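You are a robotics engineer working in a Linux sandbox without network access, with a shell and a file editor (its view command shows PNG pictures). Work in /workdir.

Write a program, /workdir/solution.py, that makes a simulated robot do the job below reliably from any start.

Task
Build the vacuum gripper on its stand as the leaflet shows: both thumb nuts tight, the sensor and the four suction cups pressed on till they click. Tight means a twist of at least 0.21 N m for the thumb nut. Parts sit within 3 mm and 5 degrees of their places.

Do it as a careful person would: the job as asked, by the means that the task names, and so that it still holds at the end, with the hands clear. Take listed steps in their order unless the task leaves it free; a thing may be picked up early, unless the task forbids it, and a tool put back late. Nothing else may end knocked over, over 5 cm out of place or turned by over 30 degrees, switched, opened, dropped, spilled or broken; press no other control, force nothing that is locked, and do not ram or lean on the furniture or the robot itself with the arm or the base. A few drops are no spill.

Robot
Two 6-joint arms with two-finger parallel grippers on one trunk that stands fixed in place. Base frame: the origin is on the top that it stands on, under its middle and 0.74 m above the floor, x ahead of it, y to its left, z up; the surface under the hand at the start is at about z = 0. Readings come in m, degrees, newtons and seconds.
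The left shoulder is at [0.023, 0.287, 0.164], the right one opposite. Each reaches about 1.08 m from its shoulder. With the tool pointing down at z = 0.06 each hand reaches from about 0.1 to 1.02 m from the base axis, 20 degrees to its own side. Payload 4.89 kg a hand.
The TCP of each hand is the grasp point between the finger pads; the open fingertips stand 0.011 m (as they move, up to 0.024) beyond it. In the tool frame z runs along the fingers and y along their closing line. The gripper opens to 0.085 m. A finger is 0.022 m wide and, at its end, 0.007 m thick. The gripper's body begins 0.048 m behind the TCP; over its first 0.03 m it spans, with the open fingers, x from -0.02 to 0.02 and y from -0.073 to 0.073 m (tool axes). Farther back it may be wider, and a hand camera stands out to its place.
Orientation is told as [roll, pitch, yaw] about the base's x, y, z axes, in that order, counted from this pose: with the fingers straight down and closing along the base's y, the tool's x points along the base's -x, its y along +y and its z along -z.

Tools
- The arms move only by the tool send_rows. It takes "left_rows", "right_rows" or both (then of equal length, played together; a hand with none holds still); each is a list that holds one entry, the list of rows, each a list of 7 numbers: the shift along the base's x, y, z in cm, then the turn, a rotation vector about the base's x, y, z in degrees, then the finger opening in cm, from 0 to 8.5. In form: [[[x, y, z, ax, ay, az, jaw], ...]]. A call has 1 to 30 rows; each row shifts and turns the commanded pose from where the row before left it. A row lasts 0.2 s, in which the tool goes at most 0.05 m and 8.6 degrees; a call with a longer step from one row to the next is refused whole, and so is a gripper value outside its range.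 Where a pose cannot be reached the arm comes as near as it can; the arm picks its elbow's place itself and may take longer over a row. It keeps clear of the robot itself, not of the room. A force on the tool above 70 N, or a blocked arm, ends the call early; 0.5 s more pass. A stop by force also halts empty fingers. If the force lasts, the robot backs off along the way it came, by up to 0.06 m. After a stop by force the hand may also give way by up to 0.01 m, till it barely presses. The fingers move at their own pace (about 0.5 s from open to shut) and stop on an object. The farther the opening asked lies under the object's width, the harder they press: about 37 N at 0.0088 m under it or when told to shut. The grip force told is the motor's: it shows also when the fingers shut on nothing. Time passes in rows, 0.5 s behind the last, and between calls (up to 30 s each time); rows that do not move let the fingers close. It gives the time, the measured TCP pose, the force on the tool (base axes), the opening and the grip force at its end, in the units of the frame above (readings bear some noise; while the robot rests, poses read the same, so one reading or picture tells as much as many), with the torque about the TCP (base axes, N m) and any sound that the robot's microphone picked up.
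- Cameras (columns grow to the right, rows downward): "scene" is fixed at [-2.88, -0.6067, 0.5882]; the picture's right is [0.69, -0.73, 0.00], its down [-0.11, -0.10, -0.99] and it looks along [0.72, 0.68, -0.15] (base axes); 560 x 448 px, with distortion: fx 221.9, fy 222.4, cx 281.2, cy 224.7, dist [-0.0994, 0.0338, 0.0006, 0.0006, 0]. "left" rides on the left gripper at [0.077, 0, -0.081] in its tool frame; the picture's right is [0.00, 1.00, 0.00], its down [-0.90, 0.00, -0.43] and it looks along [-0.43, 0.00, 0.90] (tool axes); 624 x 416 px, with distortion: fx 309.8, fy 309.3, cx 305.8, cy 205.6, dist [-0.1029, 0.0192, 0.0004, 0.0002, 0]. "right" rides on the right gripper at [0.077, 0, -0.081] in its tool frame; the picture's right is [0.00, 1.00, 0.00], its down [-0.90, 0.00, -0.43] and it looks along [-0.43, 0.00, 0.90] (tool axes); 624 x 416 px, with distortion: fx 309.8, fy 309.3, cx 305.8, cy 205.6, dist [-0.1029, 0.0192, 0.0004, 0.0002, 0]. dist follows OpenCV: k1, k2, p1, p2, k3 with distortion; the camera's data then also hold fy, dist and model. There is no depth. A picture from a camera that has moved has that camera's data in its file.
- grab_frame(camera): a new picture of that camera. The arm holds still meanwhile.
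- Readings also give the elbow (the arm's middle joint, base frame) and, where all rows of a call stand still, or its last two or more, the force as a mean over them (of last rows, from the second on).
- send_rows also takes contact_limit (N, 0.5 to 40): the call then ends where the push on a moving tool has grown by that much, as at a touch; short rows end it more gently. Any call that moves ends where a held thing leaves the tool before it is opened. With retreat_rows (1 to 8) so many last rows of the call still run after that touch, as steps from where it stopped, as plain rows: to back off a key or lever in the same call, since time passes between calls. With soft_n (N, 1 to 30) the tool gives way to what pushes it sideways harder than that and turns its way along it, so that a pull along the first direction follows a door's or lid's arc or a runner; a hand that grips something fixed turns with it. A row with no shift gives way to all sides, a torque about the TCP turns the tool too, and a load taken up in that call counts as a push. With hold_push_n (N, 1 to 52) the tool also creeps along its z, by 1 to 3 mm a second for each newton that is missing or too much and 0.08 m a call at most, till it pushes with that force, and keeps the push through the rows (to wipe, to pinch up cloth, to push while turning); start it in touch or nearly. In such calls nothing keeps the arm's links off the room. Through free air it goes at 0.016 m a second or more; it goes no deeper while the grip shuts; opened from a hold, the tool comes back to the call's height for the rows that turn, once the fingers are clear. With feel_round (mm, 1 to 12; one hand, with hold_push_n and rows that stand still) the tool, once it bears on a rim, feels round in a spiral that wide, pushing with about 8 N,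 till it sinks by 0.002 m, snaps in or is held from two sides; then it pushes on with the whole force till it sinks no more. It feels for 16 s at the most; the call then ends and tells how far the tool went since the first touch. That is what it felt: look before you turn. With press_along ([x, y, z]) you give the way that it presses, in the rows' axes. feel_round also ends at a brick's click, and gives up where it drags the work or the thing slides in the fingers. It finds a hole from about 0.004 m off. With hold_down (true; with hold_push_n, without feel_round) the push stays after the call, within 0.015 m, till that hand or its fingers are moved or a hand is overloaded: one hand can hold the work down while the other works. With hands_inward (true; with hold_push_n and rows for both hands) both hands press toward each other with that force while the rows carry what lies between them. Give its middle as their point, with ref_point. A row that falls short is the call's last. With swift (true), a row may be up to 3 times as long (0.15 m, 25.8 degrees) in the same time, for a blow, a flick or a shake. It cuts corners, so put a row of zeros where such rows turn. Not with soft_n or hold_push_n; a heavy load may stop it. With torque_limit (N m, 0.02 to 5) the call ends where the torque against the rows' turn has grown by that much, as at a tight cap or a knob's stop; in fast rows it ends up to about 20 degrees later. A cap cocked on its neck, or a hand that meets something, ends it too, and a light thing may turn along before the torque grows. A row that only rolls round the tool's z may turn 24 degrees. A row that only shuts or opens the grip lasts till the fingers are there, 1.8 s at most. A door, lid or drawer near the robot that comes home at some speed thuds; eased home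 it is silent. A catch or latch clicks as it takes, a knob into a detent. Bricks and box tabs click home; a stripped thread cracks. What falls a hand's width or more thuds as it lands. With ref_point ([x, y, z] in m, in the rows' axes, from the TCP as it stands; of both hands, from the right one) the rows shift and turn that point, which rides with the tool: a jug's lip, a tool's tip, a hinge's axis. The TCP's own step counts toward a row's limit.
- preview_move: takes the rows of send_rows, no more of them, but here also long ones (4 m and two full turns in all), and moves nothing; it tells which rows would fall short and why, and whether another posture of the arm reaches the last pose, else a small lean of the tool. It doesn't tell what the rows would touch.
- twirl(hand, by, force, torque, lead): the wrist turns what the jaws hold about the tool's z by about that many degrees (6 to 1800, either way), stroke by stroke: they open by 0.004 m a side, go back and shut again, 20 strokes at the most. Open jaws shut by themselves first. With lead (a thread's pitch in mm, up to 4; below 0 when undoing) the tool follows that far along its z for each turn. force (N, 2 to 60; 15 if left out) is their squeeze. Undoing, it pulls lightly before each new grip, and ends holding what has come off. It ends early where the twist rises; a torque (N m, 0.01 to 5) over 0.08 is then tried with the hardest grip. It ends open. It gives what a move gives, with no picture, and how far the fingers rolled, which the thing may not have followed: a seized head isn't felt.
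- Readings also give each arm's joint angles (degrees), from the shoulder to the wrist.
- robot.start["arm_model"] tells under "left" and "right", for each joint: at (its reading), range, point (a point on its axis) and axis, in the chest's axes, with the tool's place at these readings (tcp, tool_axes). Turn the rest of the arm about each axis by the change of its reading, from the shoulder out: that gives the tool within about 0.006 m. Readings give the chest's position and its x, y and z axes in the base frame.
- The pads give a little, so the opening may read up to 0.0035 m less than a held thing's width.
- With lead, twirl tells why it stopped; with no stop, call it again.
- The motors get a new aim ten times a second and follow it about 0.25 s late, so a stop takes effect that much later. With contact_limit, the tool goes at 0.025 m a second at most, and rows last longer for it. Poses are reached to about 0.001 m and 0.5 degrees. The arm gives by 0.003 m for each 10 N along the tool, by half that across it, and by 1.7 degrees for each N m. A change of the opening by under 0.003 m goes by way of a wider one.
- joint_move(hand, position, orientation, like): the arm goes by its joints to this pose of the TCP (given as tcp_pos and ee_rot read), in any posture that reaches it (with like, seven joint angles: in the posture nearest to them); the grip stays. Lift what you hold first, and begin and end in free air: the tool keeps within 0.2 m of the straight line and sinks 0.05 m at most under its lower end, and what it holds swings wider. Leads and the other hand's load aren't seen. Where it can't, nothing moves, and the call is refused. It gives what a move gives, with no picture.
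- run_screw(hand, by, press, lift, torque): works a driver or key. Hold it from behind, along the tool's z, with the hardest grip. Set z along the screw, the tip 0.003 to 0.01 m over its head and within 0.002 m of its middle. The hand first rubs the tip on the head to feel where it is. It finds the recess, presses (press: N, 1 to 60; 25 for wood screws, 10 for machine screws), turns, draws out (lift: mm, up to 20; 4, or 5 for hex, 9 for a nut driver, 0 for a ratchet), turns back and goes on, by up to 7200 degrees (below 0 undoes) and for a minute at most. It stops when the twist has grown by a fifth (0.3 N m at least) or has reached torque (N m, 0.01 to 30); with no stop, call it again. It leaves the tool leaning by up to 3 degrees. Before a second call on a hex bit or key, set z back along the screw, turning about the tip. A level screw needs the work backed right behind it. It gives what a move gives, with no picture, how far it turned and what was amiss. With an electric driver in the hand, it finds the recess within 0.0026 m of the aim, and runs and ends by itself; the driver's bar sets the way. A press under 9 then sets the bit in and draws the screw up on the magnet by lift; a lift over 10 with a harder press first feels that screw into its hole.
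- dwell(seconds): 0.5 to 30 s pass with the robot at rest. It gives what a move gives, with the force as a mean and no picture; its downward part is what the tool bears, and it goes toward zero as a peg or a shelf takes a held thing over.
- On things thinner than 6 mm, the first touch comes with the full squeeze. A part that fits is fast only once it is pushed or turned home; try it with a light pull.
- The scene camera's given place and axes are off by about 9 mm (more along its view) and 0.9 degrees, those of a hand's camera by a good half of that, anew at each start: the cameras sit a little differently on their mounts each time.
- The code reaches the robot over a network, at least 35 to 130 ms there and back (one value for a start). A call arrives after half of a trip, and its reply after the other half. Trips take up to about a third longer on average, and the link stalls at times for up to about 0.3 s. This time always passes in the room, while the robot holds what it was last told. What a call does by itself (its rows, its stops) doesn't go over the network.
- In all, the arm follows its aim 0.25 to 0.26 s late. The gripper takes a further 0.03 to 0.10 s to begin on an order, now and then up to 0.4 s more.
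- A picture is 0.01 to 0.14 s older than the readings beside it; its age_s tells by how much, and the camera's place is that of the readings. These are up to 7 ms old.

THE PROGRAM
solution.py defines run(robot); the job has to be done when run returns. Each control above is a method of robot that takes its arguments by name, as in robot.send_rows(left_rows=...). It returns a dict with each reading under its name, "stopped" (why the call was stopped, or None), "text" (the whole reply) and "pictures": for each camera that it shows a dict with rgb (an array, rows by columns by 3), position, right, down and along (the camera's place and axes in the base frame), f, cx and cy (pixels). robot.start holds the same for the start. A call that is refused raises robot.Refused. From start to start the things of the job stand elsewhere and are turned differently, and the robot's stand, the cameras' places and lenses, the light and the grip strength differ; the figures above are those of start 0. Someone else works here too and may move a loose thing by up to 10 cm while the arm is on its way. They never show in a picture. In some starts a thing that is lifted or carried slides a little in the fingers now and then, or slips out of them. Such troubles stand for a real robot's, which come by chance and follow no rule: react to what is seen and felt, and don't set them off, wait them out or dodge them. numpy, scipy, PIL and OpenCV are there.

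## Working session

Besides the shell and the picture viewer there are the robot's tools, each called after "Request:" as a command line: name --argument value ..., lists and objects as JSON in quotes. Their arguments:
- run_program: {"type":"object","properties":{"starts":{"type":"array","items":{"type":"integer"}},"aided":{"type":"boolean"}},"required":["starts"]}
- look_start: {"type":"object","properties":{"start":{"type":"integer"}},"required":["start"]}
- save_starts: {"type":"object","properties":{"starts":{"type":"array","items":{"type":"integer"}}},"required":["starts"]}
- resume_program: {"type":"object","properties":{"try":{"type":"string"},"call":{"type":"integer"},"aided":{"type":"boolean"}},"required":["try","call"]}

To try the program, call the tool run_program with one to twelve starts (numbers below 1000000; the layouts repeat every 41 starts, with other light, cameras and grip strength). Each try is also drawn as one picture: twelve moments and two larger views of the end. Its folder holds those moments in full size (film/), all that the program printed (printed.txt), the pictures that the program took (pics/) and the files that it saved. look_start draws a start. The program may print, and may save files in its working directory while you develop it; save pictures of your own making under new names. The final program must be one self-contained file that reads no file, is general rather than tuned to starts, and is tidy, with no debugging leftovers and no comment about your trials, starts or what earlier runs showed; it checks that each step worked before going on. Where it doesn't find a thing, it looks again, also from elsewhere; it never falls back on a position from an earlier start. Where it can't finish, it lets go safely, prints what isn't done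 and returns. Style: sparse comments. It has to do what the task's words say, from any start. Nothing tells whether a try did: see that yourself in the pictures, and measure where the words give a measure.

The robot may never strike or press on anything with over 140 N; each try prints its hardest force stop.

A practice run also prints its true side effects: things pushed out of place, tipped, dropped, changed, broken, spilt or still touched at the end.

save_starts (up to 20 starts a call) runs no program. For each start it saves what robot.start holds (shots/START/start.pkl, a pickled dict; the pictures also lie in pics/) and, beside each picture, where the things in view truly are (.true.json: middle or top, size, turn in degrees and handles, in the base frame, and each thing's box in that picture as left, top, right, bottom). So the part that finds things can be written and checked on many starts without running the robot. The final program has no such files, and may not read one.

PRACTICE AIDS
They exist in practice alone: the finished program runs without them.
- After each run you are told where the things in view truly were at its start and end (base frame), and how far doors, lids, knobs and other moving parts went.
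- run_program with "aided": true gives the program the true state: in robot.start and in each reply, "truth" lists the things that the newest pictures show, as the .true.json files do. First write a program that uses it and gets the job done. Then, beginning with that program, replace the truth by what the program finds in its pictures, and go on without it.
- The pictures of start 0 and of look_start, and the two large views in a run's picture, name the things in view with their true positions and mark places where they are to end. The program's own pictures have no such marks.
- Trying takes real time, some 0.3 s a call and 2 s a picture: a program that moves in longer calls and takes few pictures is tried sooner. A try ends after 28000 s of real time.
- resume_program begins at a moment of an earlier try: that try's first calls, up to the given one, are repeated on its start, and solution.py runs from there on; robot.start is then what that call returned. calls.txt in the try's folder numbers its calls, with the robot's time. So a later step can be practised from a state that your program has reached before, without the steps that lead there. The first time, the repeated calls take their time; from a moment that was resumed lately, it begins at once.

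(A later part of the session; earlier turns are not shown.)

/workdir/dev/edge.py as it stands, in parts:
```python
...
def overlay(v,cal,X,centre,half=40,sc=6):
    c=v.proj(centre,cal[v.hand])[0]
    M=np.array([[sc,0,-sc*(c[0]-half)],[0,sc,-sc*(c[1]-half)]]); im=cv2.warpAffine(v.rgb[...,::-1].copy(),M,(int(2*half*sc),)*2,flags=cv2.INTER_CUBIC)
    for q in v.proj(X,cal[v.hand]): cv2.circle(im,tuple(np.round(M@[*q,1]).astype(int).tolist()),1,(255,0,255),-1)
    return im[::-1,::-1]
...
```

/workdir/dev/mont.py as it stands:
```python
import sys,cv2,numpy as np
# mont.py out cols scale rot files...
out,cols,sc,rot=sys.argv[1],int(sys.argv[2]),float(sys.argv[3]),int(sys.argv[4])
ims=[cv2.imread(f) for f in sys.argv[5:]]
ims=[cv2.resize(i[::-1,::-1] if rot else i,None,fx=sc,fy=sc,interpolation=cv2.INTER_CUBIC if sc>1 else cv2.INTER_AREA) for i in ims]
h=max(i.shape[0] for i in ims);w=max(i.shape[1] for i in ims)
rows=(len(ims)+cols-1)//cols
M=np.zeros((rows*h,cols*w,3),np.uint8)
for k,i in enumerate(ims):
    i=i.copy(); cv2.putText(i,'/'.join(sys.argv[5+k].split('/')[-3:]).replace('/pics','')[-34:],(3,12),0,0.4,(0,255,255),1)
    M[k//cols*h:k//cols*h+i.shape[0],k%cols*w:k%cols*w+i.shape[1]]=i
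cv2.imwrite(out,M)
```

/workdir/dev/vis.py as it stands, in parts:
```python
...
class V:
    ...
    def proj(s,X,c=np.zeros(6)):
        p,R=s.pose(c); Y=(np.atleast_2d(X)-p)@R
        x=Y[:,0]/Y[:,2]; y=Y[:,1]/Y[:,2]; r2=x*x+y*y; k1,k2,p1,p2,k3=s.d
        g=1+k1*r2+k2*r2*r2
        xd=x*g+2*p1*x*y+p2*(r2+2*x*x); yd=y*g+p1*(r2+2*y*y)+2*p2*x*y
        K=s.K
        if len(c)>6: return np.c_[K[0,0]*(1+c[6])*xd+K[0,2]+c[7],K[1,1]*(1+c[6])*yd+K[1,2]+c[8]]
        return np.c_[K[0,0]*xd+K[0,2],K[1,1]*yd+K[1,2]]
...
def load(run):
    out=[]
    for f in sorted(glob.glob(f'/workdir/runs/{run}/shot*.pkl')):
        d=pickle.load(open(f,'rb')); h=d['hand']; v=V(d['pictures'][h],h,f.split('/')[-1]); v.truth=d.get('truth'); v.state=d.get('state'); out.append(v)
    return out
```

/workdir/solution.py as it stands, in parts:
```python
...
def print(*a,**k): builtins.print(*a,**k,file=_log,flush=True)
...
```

View /workdir/pics/m.png

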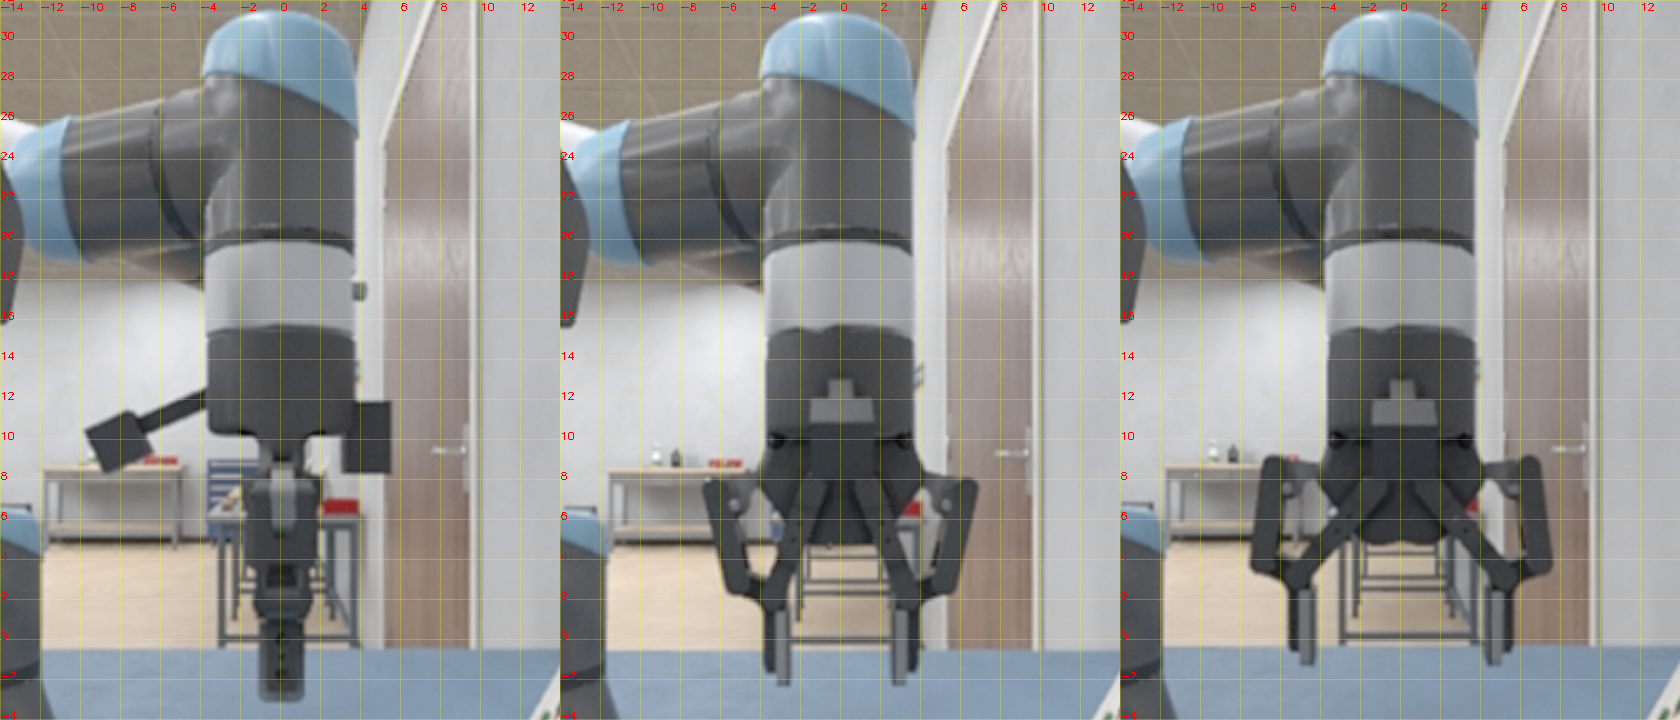

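View /workdir/pics/m2.png

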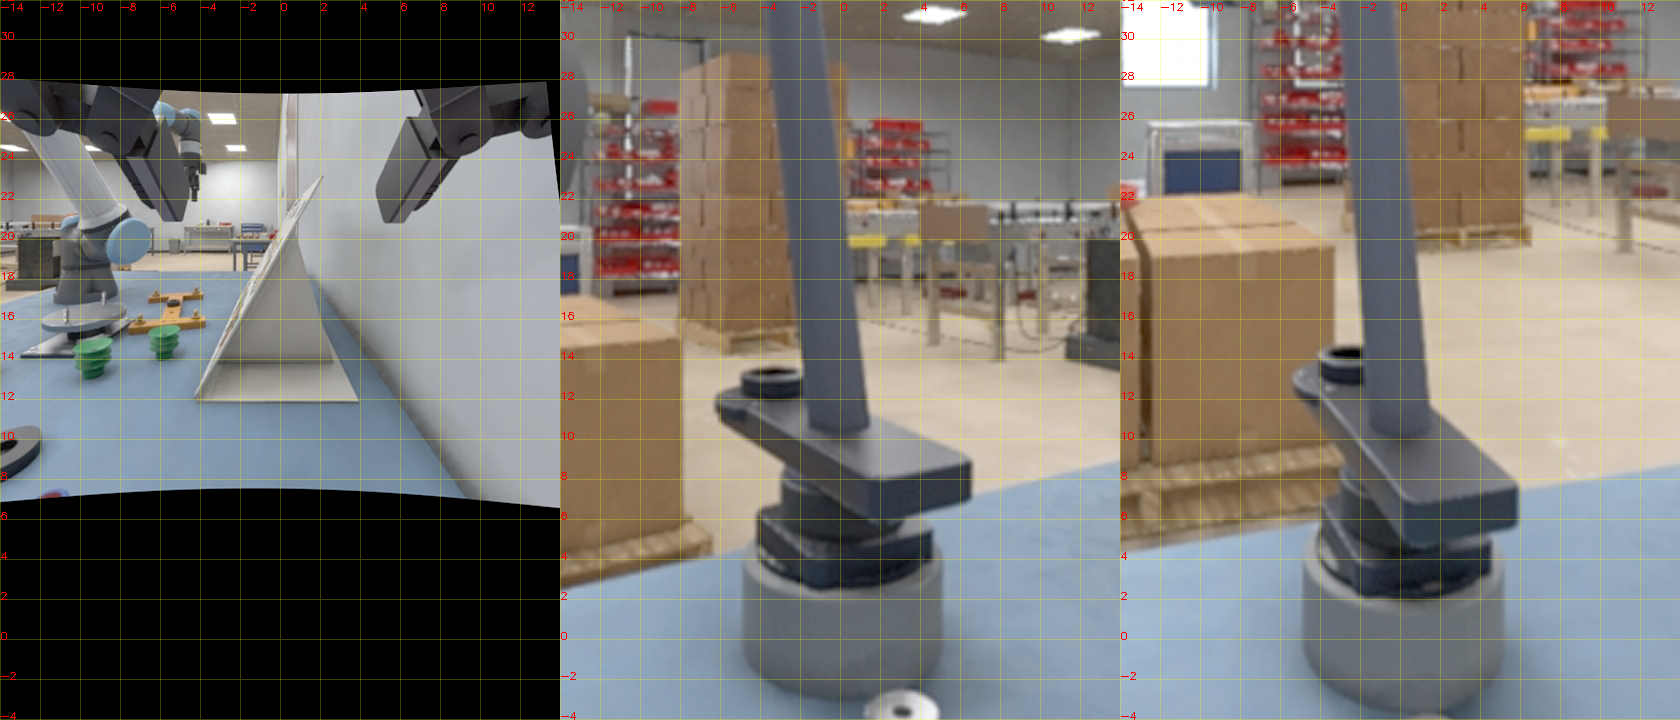

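```bash
cd /workdir; cat > dev/lay.py <<'E'
import json,glob,pickle,numpy as np
for s in range(20):
    T={}
    for f in glob.glob(f'shots/{s}/pics/*.true.json'):
        for t in json.load(open(f))['things']: T[(t['name'],tuple(t['centre']))]=t
    for f in glob.glob(f'runs/010_start{s}/shot*.pkl'):
        for t in pickle.load(open(f,'rb'))['truth']: T[(t['name'],tuple(t['centre']))]=t
    o=[]
    for (n,c),t in sorted(T.items()):
        k={'gripper frame':'F','carton sensor':'S','suction cup':'c','thumb nut':'n','leaflet':'L','parts bin':'B','sensor rest':'st'}[n]
        if k=='st': c=(c[0]-0.105,c[1]+0.26)
        o.append(f"{k}{c[0]*100:.0f},{c[1]*100:.0f}"+(f"@{t['yaw']:.0f}" if k in('F','L') else ''))
    print(s,' '.join(o))
E
python3 dev/lay.py; ls runs/010_start1/pics | head -20; python3 dev/mont.py pics/m.png 4 0.75 1 $(for s in 1 3 4 6 8 11; do ls runs/010_start$s/pics/*.png | grep -v 000_ | sed -n '3,4p'; done)
```

```text
0 S45,-18 F35,29@106 L59,18@-90 B62,-45 B62,-31 c42,8 c44,-29
1 S30,-13 F34,28@87 L63,12@-83 B68,-60 B68,-46 st30,0 c6,-22 c18,-5 c29,-46 c42,-16 n20,-36 n20,-21
2 S46,-4 F29,45@51 L59,17@-89 B68,-36 st30,10 c17,-28 c28,-8 c44,10 c48,-10 n19,2 n38,-25
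3 S35,-14 F28,29@8 L55,11@-90 B62,-60 B62,-46 st24,0 c9,-5 c16,-28 c27,-52 c35,-41 n18,-14 n37,-2
4 S22,-46 F28,28@12 L61,-7@-81 B68,-46 st30,0 c17,-30 c35,-11 c37,13 c43,-0 n24,-36 n45,-33
5 S36,-42 F28,30@-12 L64,0@-86 B68,-41 st30,5 c15,6 c24,-19 c25,-33 c41,12 n20,-10 n36,-12
6 S29,-39 F24,24@-15 L66,13@-90 B68,-60 B68,-46 st30,0 c15,1 c38,-33 c40,-14 c48,-14 n18,-11 n29,-15
7 S37,-11 F27,16@120 L54,2@-86 B68,-70 B68,-56 st30,-10 c14,-6 c31,-37 c36,-60 c48,-25 n19,-21 n24,-28
8 S31,-30 F23,19@-28 L67,-6@-92 B68,-70 B68,-56 st30,-10 c15,-28 c15,-13 c31,-44 c42,-20 n24,-21 n44,-10
9 S46,-5 F39,41@-18 L66,15@-88 st30,15 c21,-16 c34,-2 c45,20 c48,10 n21,-30 n34,-26
10 S39,-30 F27,10@-144 L61,-23@-88 B68,-66 st30,-20 c25,-70 c36,-38 c39,-9 c50,-53 n11,-21 n31,-47
11 S2,-13 F37,34@-130 L64,5@-93 B68,-50 B68,-36 st30,10 c16,5 c19,13 c20,-29 c42,7 n20,-3 n29,-20
12 S5,-29 F12,21@-179 L42,12@-90 B52,-60 B52,-46 st15,0 c16,-15 c22,-37 c30,-19 c40,-23 n4,-19 n11,-22
13 S19,24 F34,56@127 L61,28@-80 B68,-40 B68,-26 st30,20 c7,16 c9,-24 c18,-16 c34,-17 n8,-10 n13,-4
14 S33,-16 F36,20@-22 L64,10@-98 B68,-55 B68,-41 st30,5 c31,-41 c46,-9 n42,1
15 S39,8 F33,36@-139 L62,4@-80 B68,-50 B68,-36 st30,10 c22,-32 c25,-5 c40,-6 c42,-30 n29,-21 n32,-7
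16 S49,-29 F14,17@2 L61,1@-100 B68,-70 B68,-56 st30,-10 c39,-47 n43,-20
17 F32,52@60 L52,-1@-95 B62,-36 c36,-35
18 F40,43@163 L56,8@-87 B68,-36 st30,10 c34,-5 c39,-31
19 S34,-9 F40,38@98 L65,21@-87 B68,-31 st30,15 c22,-28 c39,-18 c41,12 n23,-14 n37,-2
000_left.json
000_left.png
000_right.json
000_right.png
000_scene.json
000_scene.png
003_left.json
003_left.png
004_right.json
004_right.png
007_left.json
007_left.png
009_right.json
009_right.png
012_right.json
012_right.png
```

View /workdir/pics/m.png

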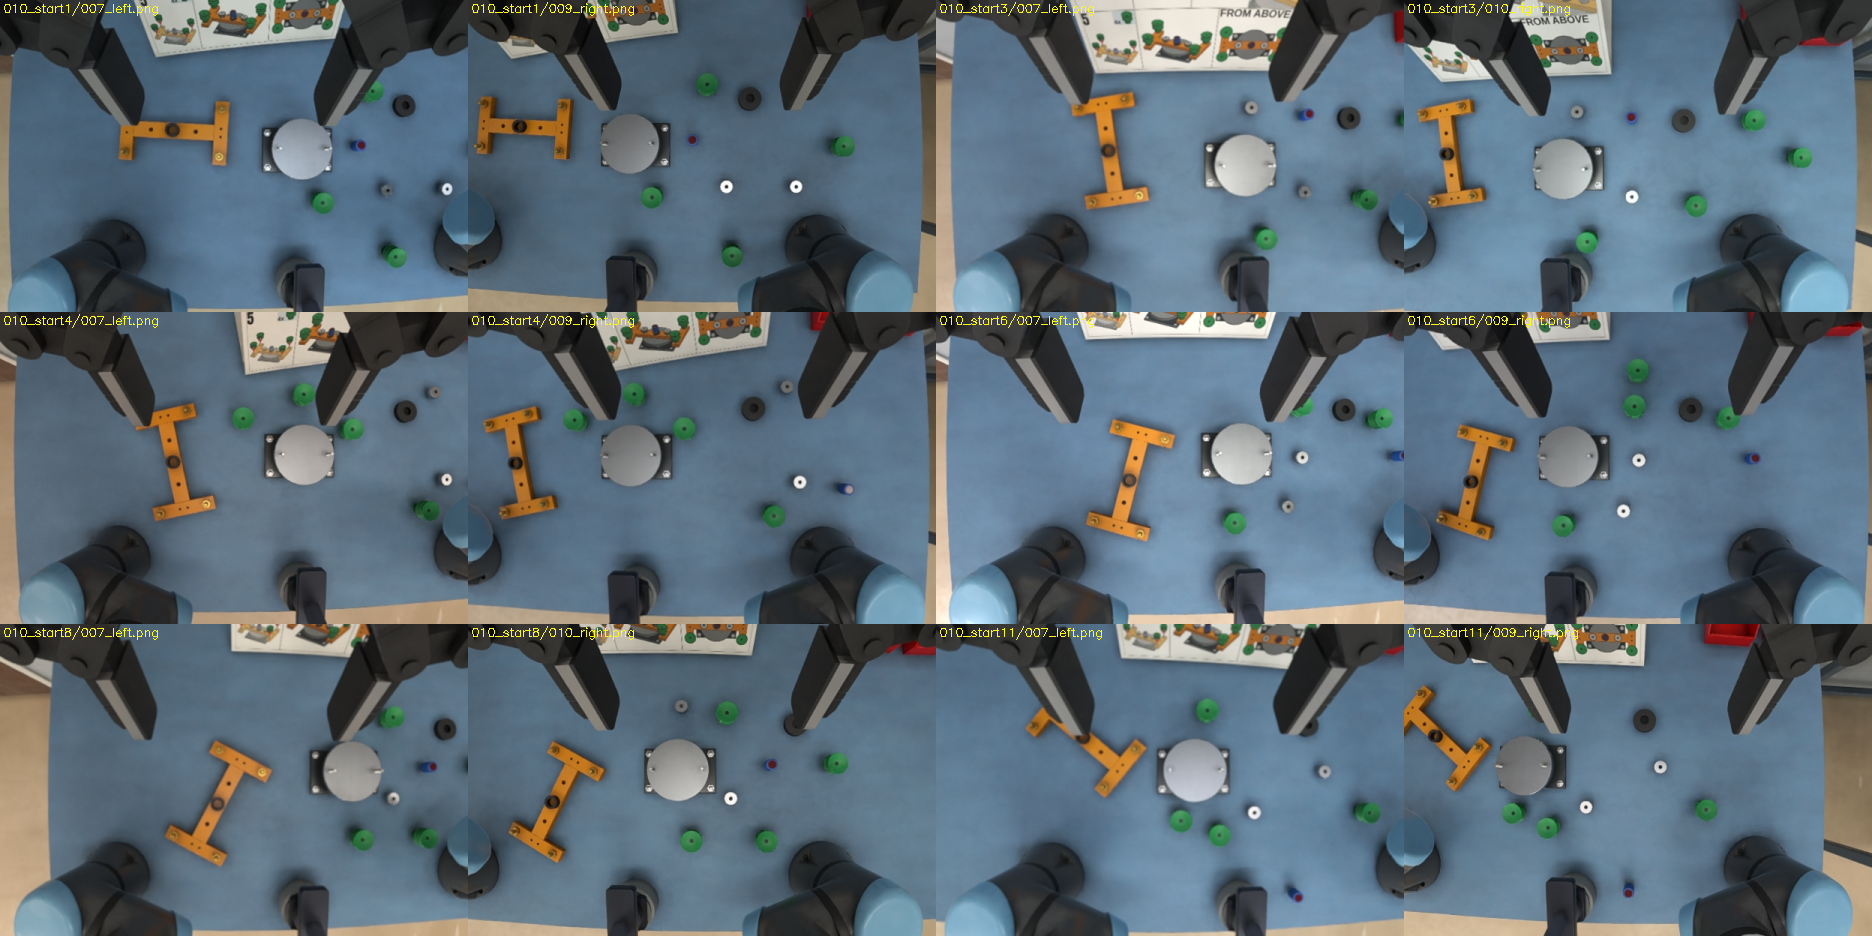

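```bash
cd /workdir; cat > dev/col.py <<'E'
import sys; sys.path.insert(0,'dev')
from vis import *
import json, matplotlib
E
python3 -c "import matplotlib; print(matplotlib.__version__)"; cat > dev/col.py <<'E'
import sys; sys.path.insert(0,'dev')
from vis import *
import json
vs=[]
for s in range(1,13): vs+=load(f'010_start{s}')
for s in range(20):
    d=pickle.load(open(f'shots/{s}/start.pkl','rb'))
    for h in('left','right'):
        v=V(d['pictures'][h],h); v.truth=json.load(open(f'shots/{s}/pics/000_{h}.true.json'))['things']; vs.append(v)
vs+=load('004_start0')+load('005_start0')
tabs=[];P=np.zeros((800,800,3),np.uint8); crops={}
for v in vs:
    im=cv2.GaussianBlur(v.rgb.astype(np.float32),(0,0),0.8)+2
    r,g,b=im[...,0],im[...,1],im[...,2]
    m=(b>1.25*r)&(b>g)&(g>r)&(b>50)
    t=np.median(im[m],axis=0); tabs.append([t[0]/t[1],t[2]/t[1],t[1],m.mean()])
    n=np.log(im/t); a=n[...,0]-n[...,1]; c=n[...,2]-n[...,1]
    idx=np.random.randint(0,a.size,4000)
    x=np.clip(400+a.ravel()[idx]*200,0,799).astype(int); y=np.clip(400-c.ravel()[idx]*200,0,799).astype(int)
    P[y,x]=v.rgb.reshape(-1,3)[idx]
    for th in v.truth or []:
        if th['name'] in('thumb nut','carton sensor'):
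            q=v.proj([*th['centre'][:2],th['foot_top_z'][1]])[0].astype(int)
            if 14<q[0]<610 and 14<q[1]<400:
                sl=np.s_[q[1]-12:q[1]+12,q[0]-12:q[0]+12]
                crops.setdefault(th['name'],[]).append(v.rgb[sl])
                x=np.clip(400+a[sl].ravel()*200,0,799).astype(int); y=np.clip(400-c[sl].ravel()*200,0,799).astype(int); P[y,x]=v.rgb[sl].reshape(-1,3)
tabs=np.array(tabs); print(np.percentile(tabs,[0,5,50,95,100],axis=0))
for t in range(0,800,100): cv2.line(P,(t,0),(t,800),(60,60,60)); cv2.line(P,(0,t),(800,t),(60,60,60))
rows=[]
for k,l in crops.items():
    l=l[:96]; l+= [np.zeros((24,24,3),np.uint8)]*(96-len(l)); rows+=[np.hstack(l[i:i+16]) for i in range(0,96,16)]
C=cv2.resize(np.vstack(rows),(1066,800),interpolation=cv2.INTER_CUBIC)
cv2.imwrite('pics/m.png',np.hstack([P,C])[...,::-1])
E
python3 dev/col.py
```

```text
[[  0.7402   1.1043  88.9553   0.084 ]
 [  0.7447   1.151   96.3277   0.3014]
 [  0.789    1.1995 111.9937   0.5513]
 [  0.8212   1.26   138.1703   0.714 ]
 [  0.8295   1.272  154.3265   0.8484]]Traceback (most recent call last):
  File "<string>", line 1, in <module>
    import matplotlib; print(matplotlib.__version__)
    ^^^^^^^^^^^^^^^^^
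ModuleNotFoundError: No module named 'matplotlib'
```

View /workdir/pics/m.png

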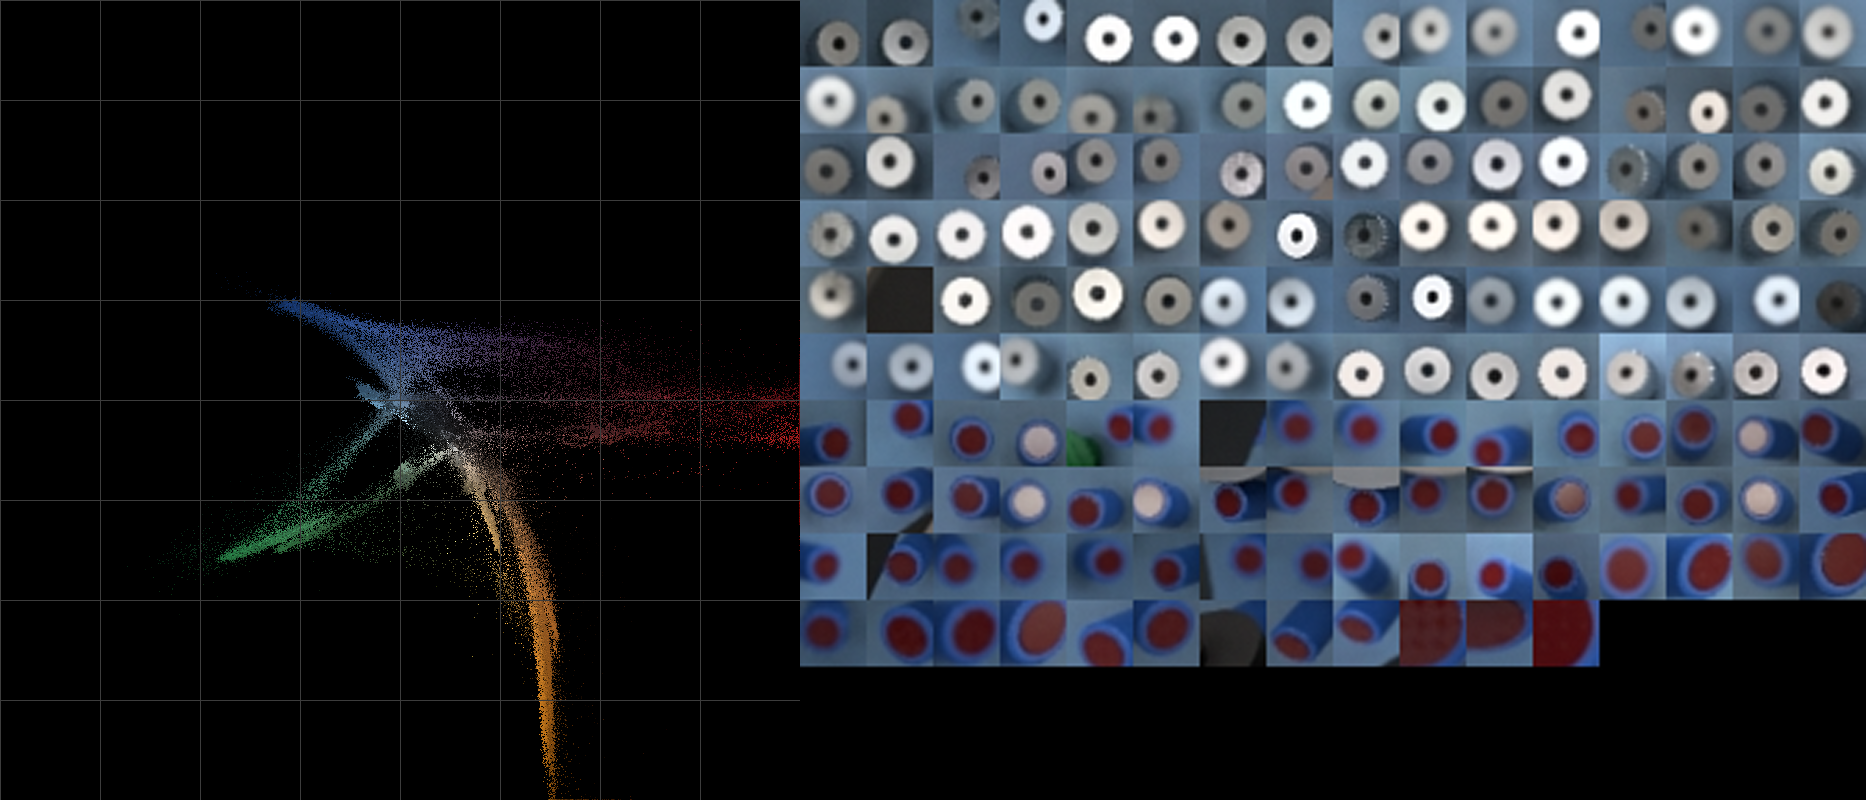

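```bash
cd /workdir; cat > dev/m6.py <<'E'
import sys; sys.path.insert(0,'dev')
from edge import *
cal=pickle.load(open('dev/cal0.pkl','rb')); print(cal)
vs=load('004_start0')
for i,v in enumerate(vs): print(i,v.hand,np.round(v.state[v.hand+'_tcp_pos'],2),np.round(v.state[v.hand+'_ee_rot']),round(np.linalg.norm(v.p0-[0.2453,0.1504,0.046]),2))
ims=[overlay(v,cal,np.zeros((1,3)),[0.2453,0.1504,0.03],half=150,sc=1.5) for v in vs[::3]]
cv2.imwrite('pics/m.png',np.vstack([np.hstack(ims[:4]),np.hstack(ims[4:8])]))
E
python3 dev/m6.py
```

```text
{'left': array([ 0.0014,  0.0002,  0.004 ,  0.0109,  0.001 , -0.0017, -0.    , -0.    ,  0.    ]), 'right': array([ 0.0037,  0.0016,  0.0007, -0.0037,  0.005 ,  0.0002, -0.    , -0.    , -0.    ])}
0 left [0.28 0.15 0.24] [-0. 25. -0.] 0.3
1 left [0.2  0.15 0.24] [-0.  0. -0.] 0.3
2 left [0.26 0.15 0.15] [ 0. 10.  0.] 0.2
3 left [0.24 0.16 0.25] [  0.  10. -45.] 0.3
4 left [0.25 0.17 0.17] [ -0.   0. -90.] 0.22
5 left [0.25 0.12 0.24] [ -0.  25. -90.] 0.3
6 left [0.26 0.16 0.25] [   0.   10. -135.] 0.3
7 left [0.24 0.18 0.19] [ -0.   0. -60.] 0.25
8 left [0.25 0.15 0.2 ] [ 0. 10. 45.] 0.25
9 left [0.25 0.12 0.2 ] [-0.  0. 90.] 0.25
10 left [0.25 0.07 0.18] [  0. -20.  90.] 0.25
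11 left [0.17 0.12 0.18] [ -0. -20.  20.] 0.25
12 right [ 0.35 -0.05  0.35] [-180.   80. -180.] 0.46
13 right [ 0.35 -0.05  0.22] [ 0. 80.  0.] 0.37
14 right [0.28 0.15 0.24] [ 0. 25.  0.] 0.3
15 right [0.2  0.15 0.24] [ 0. -0. -0.] 0.3
16 right [0.26 0.15 0.15] [-0. 10.  0.] 0.2
17 right [0.24 0.14 0.25] [ 0. 10. 45.] 0.3
18 right [0.25 0.13 0.17] [-0.  0. 90.] 0.23
19 right [0.25 0.18 0.24] [ 0. 25. 90.] 0.3
20 right [0.26 0.14 0.25] [  0.  10. 135.] 0.31
21 right [0.23 0.12 0.19] [ 0.  0. 60.] 0.25
22 right [0.22 0.08 0.18] [ -0. -20.  70.] 0.25
```

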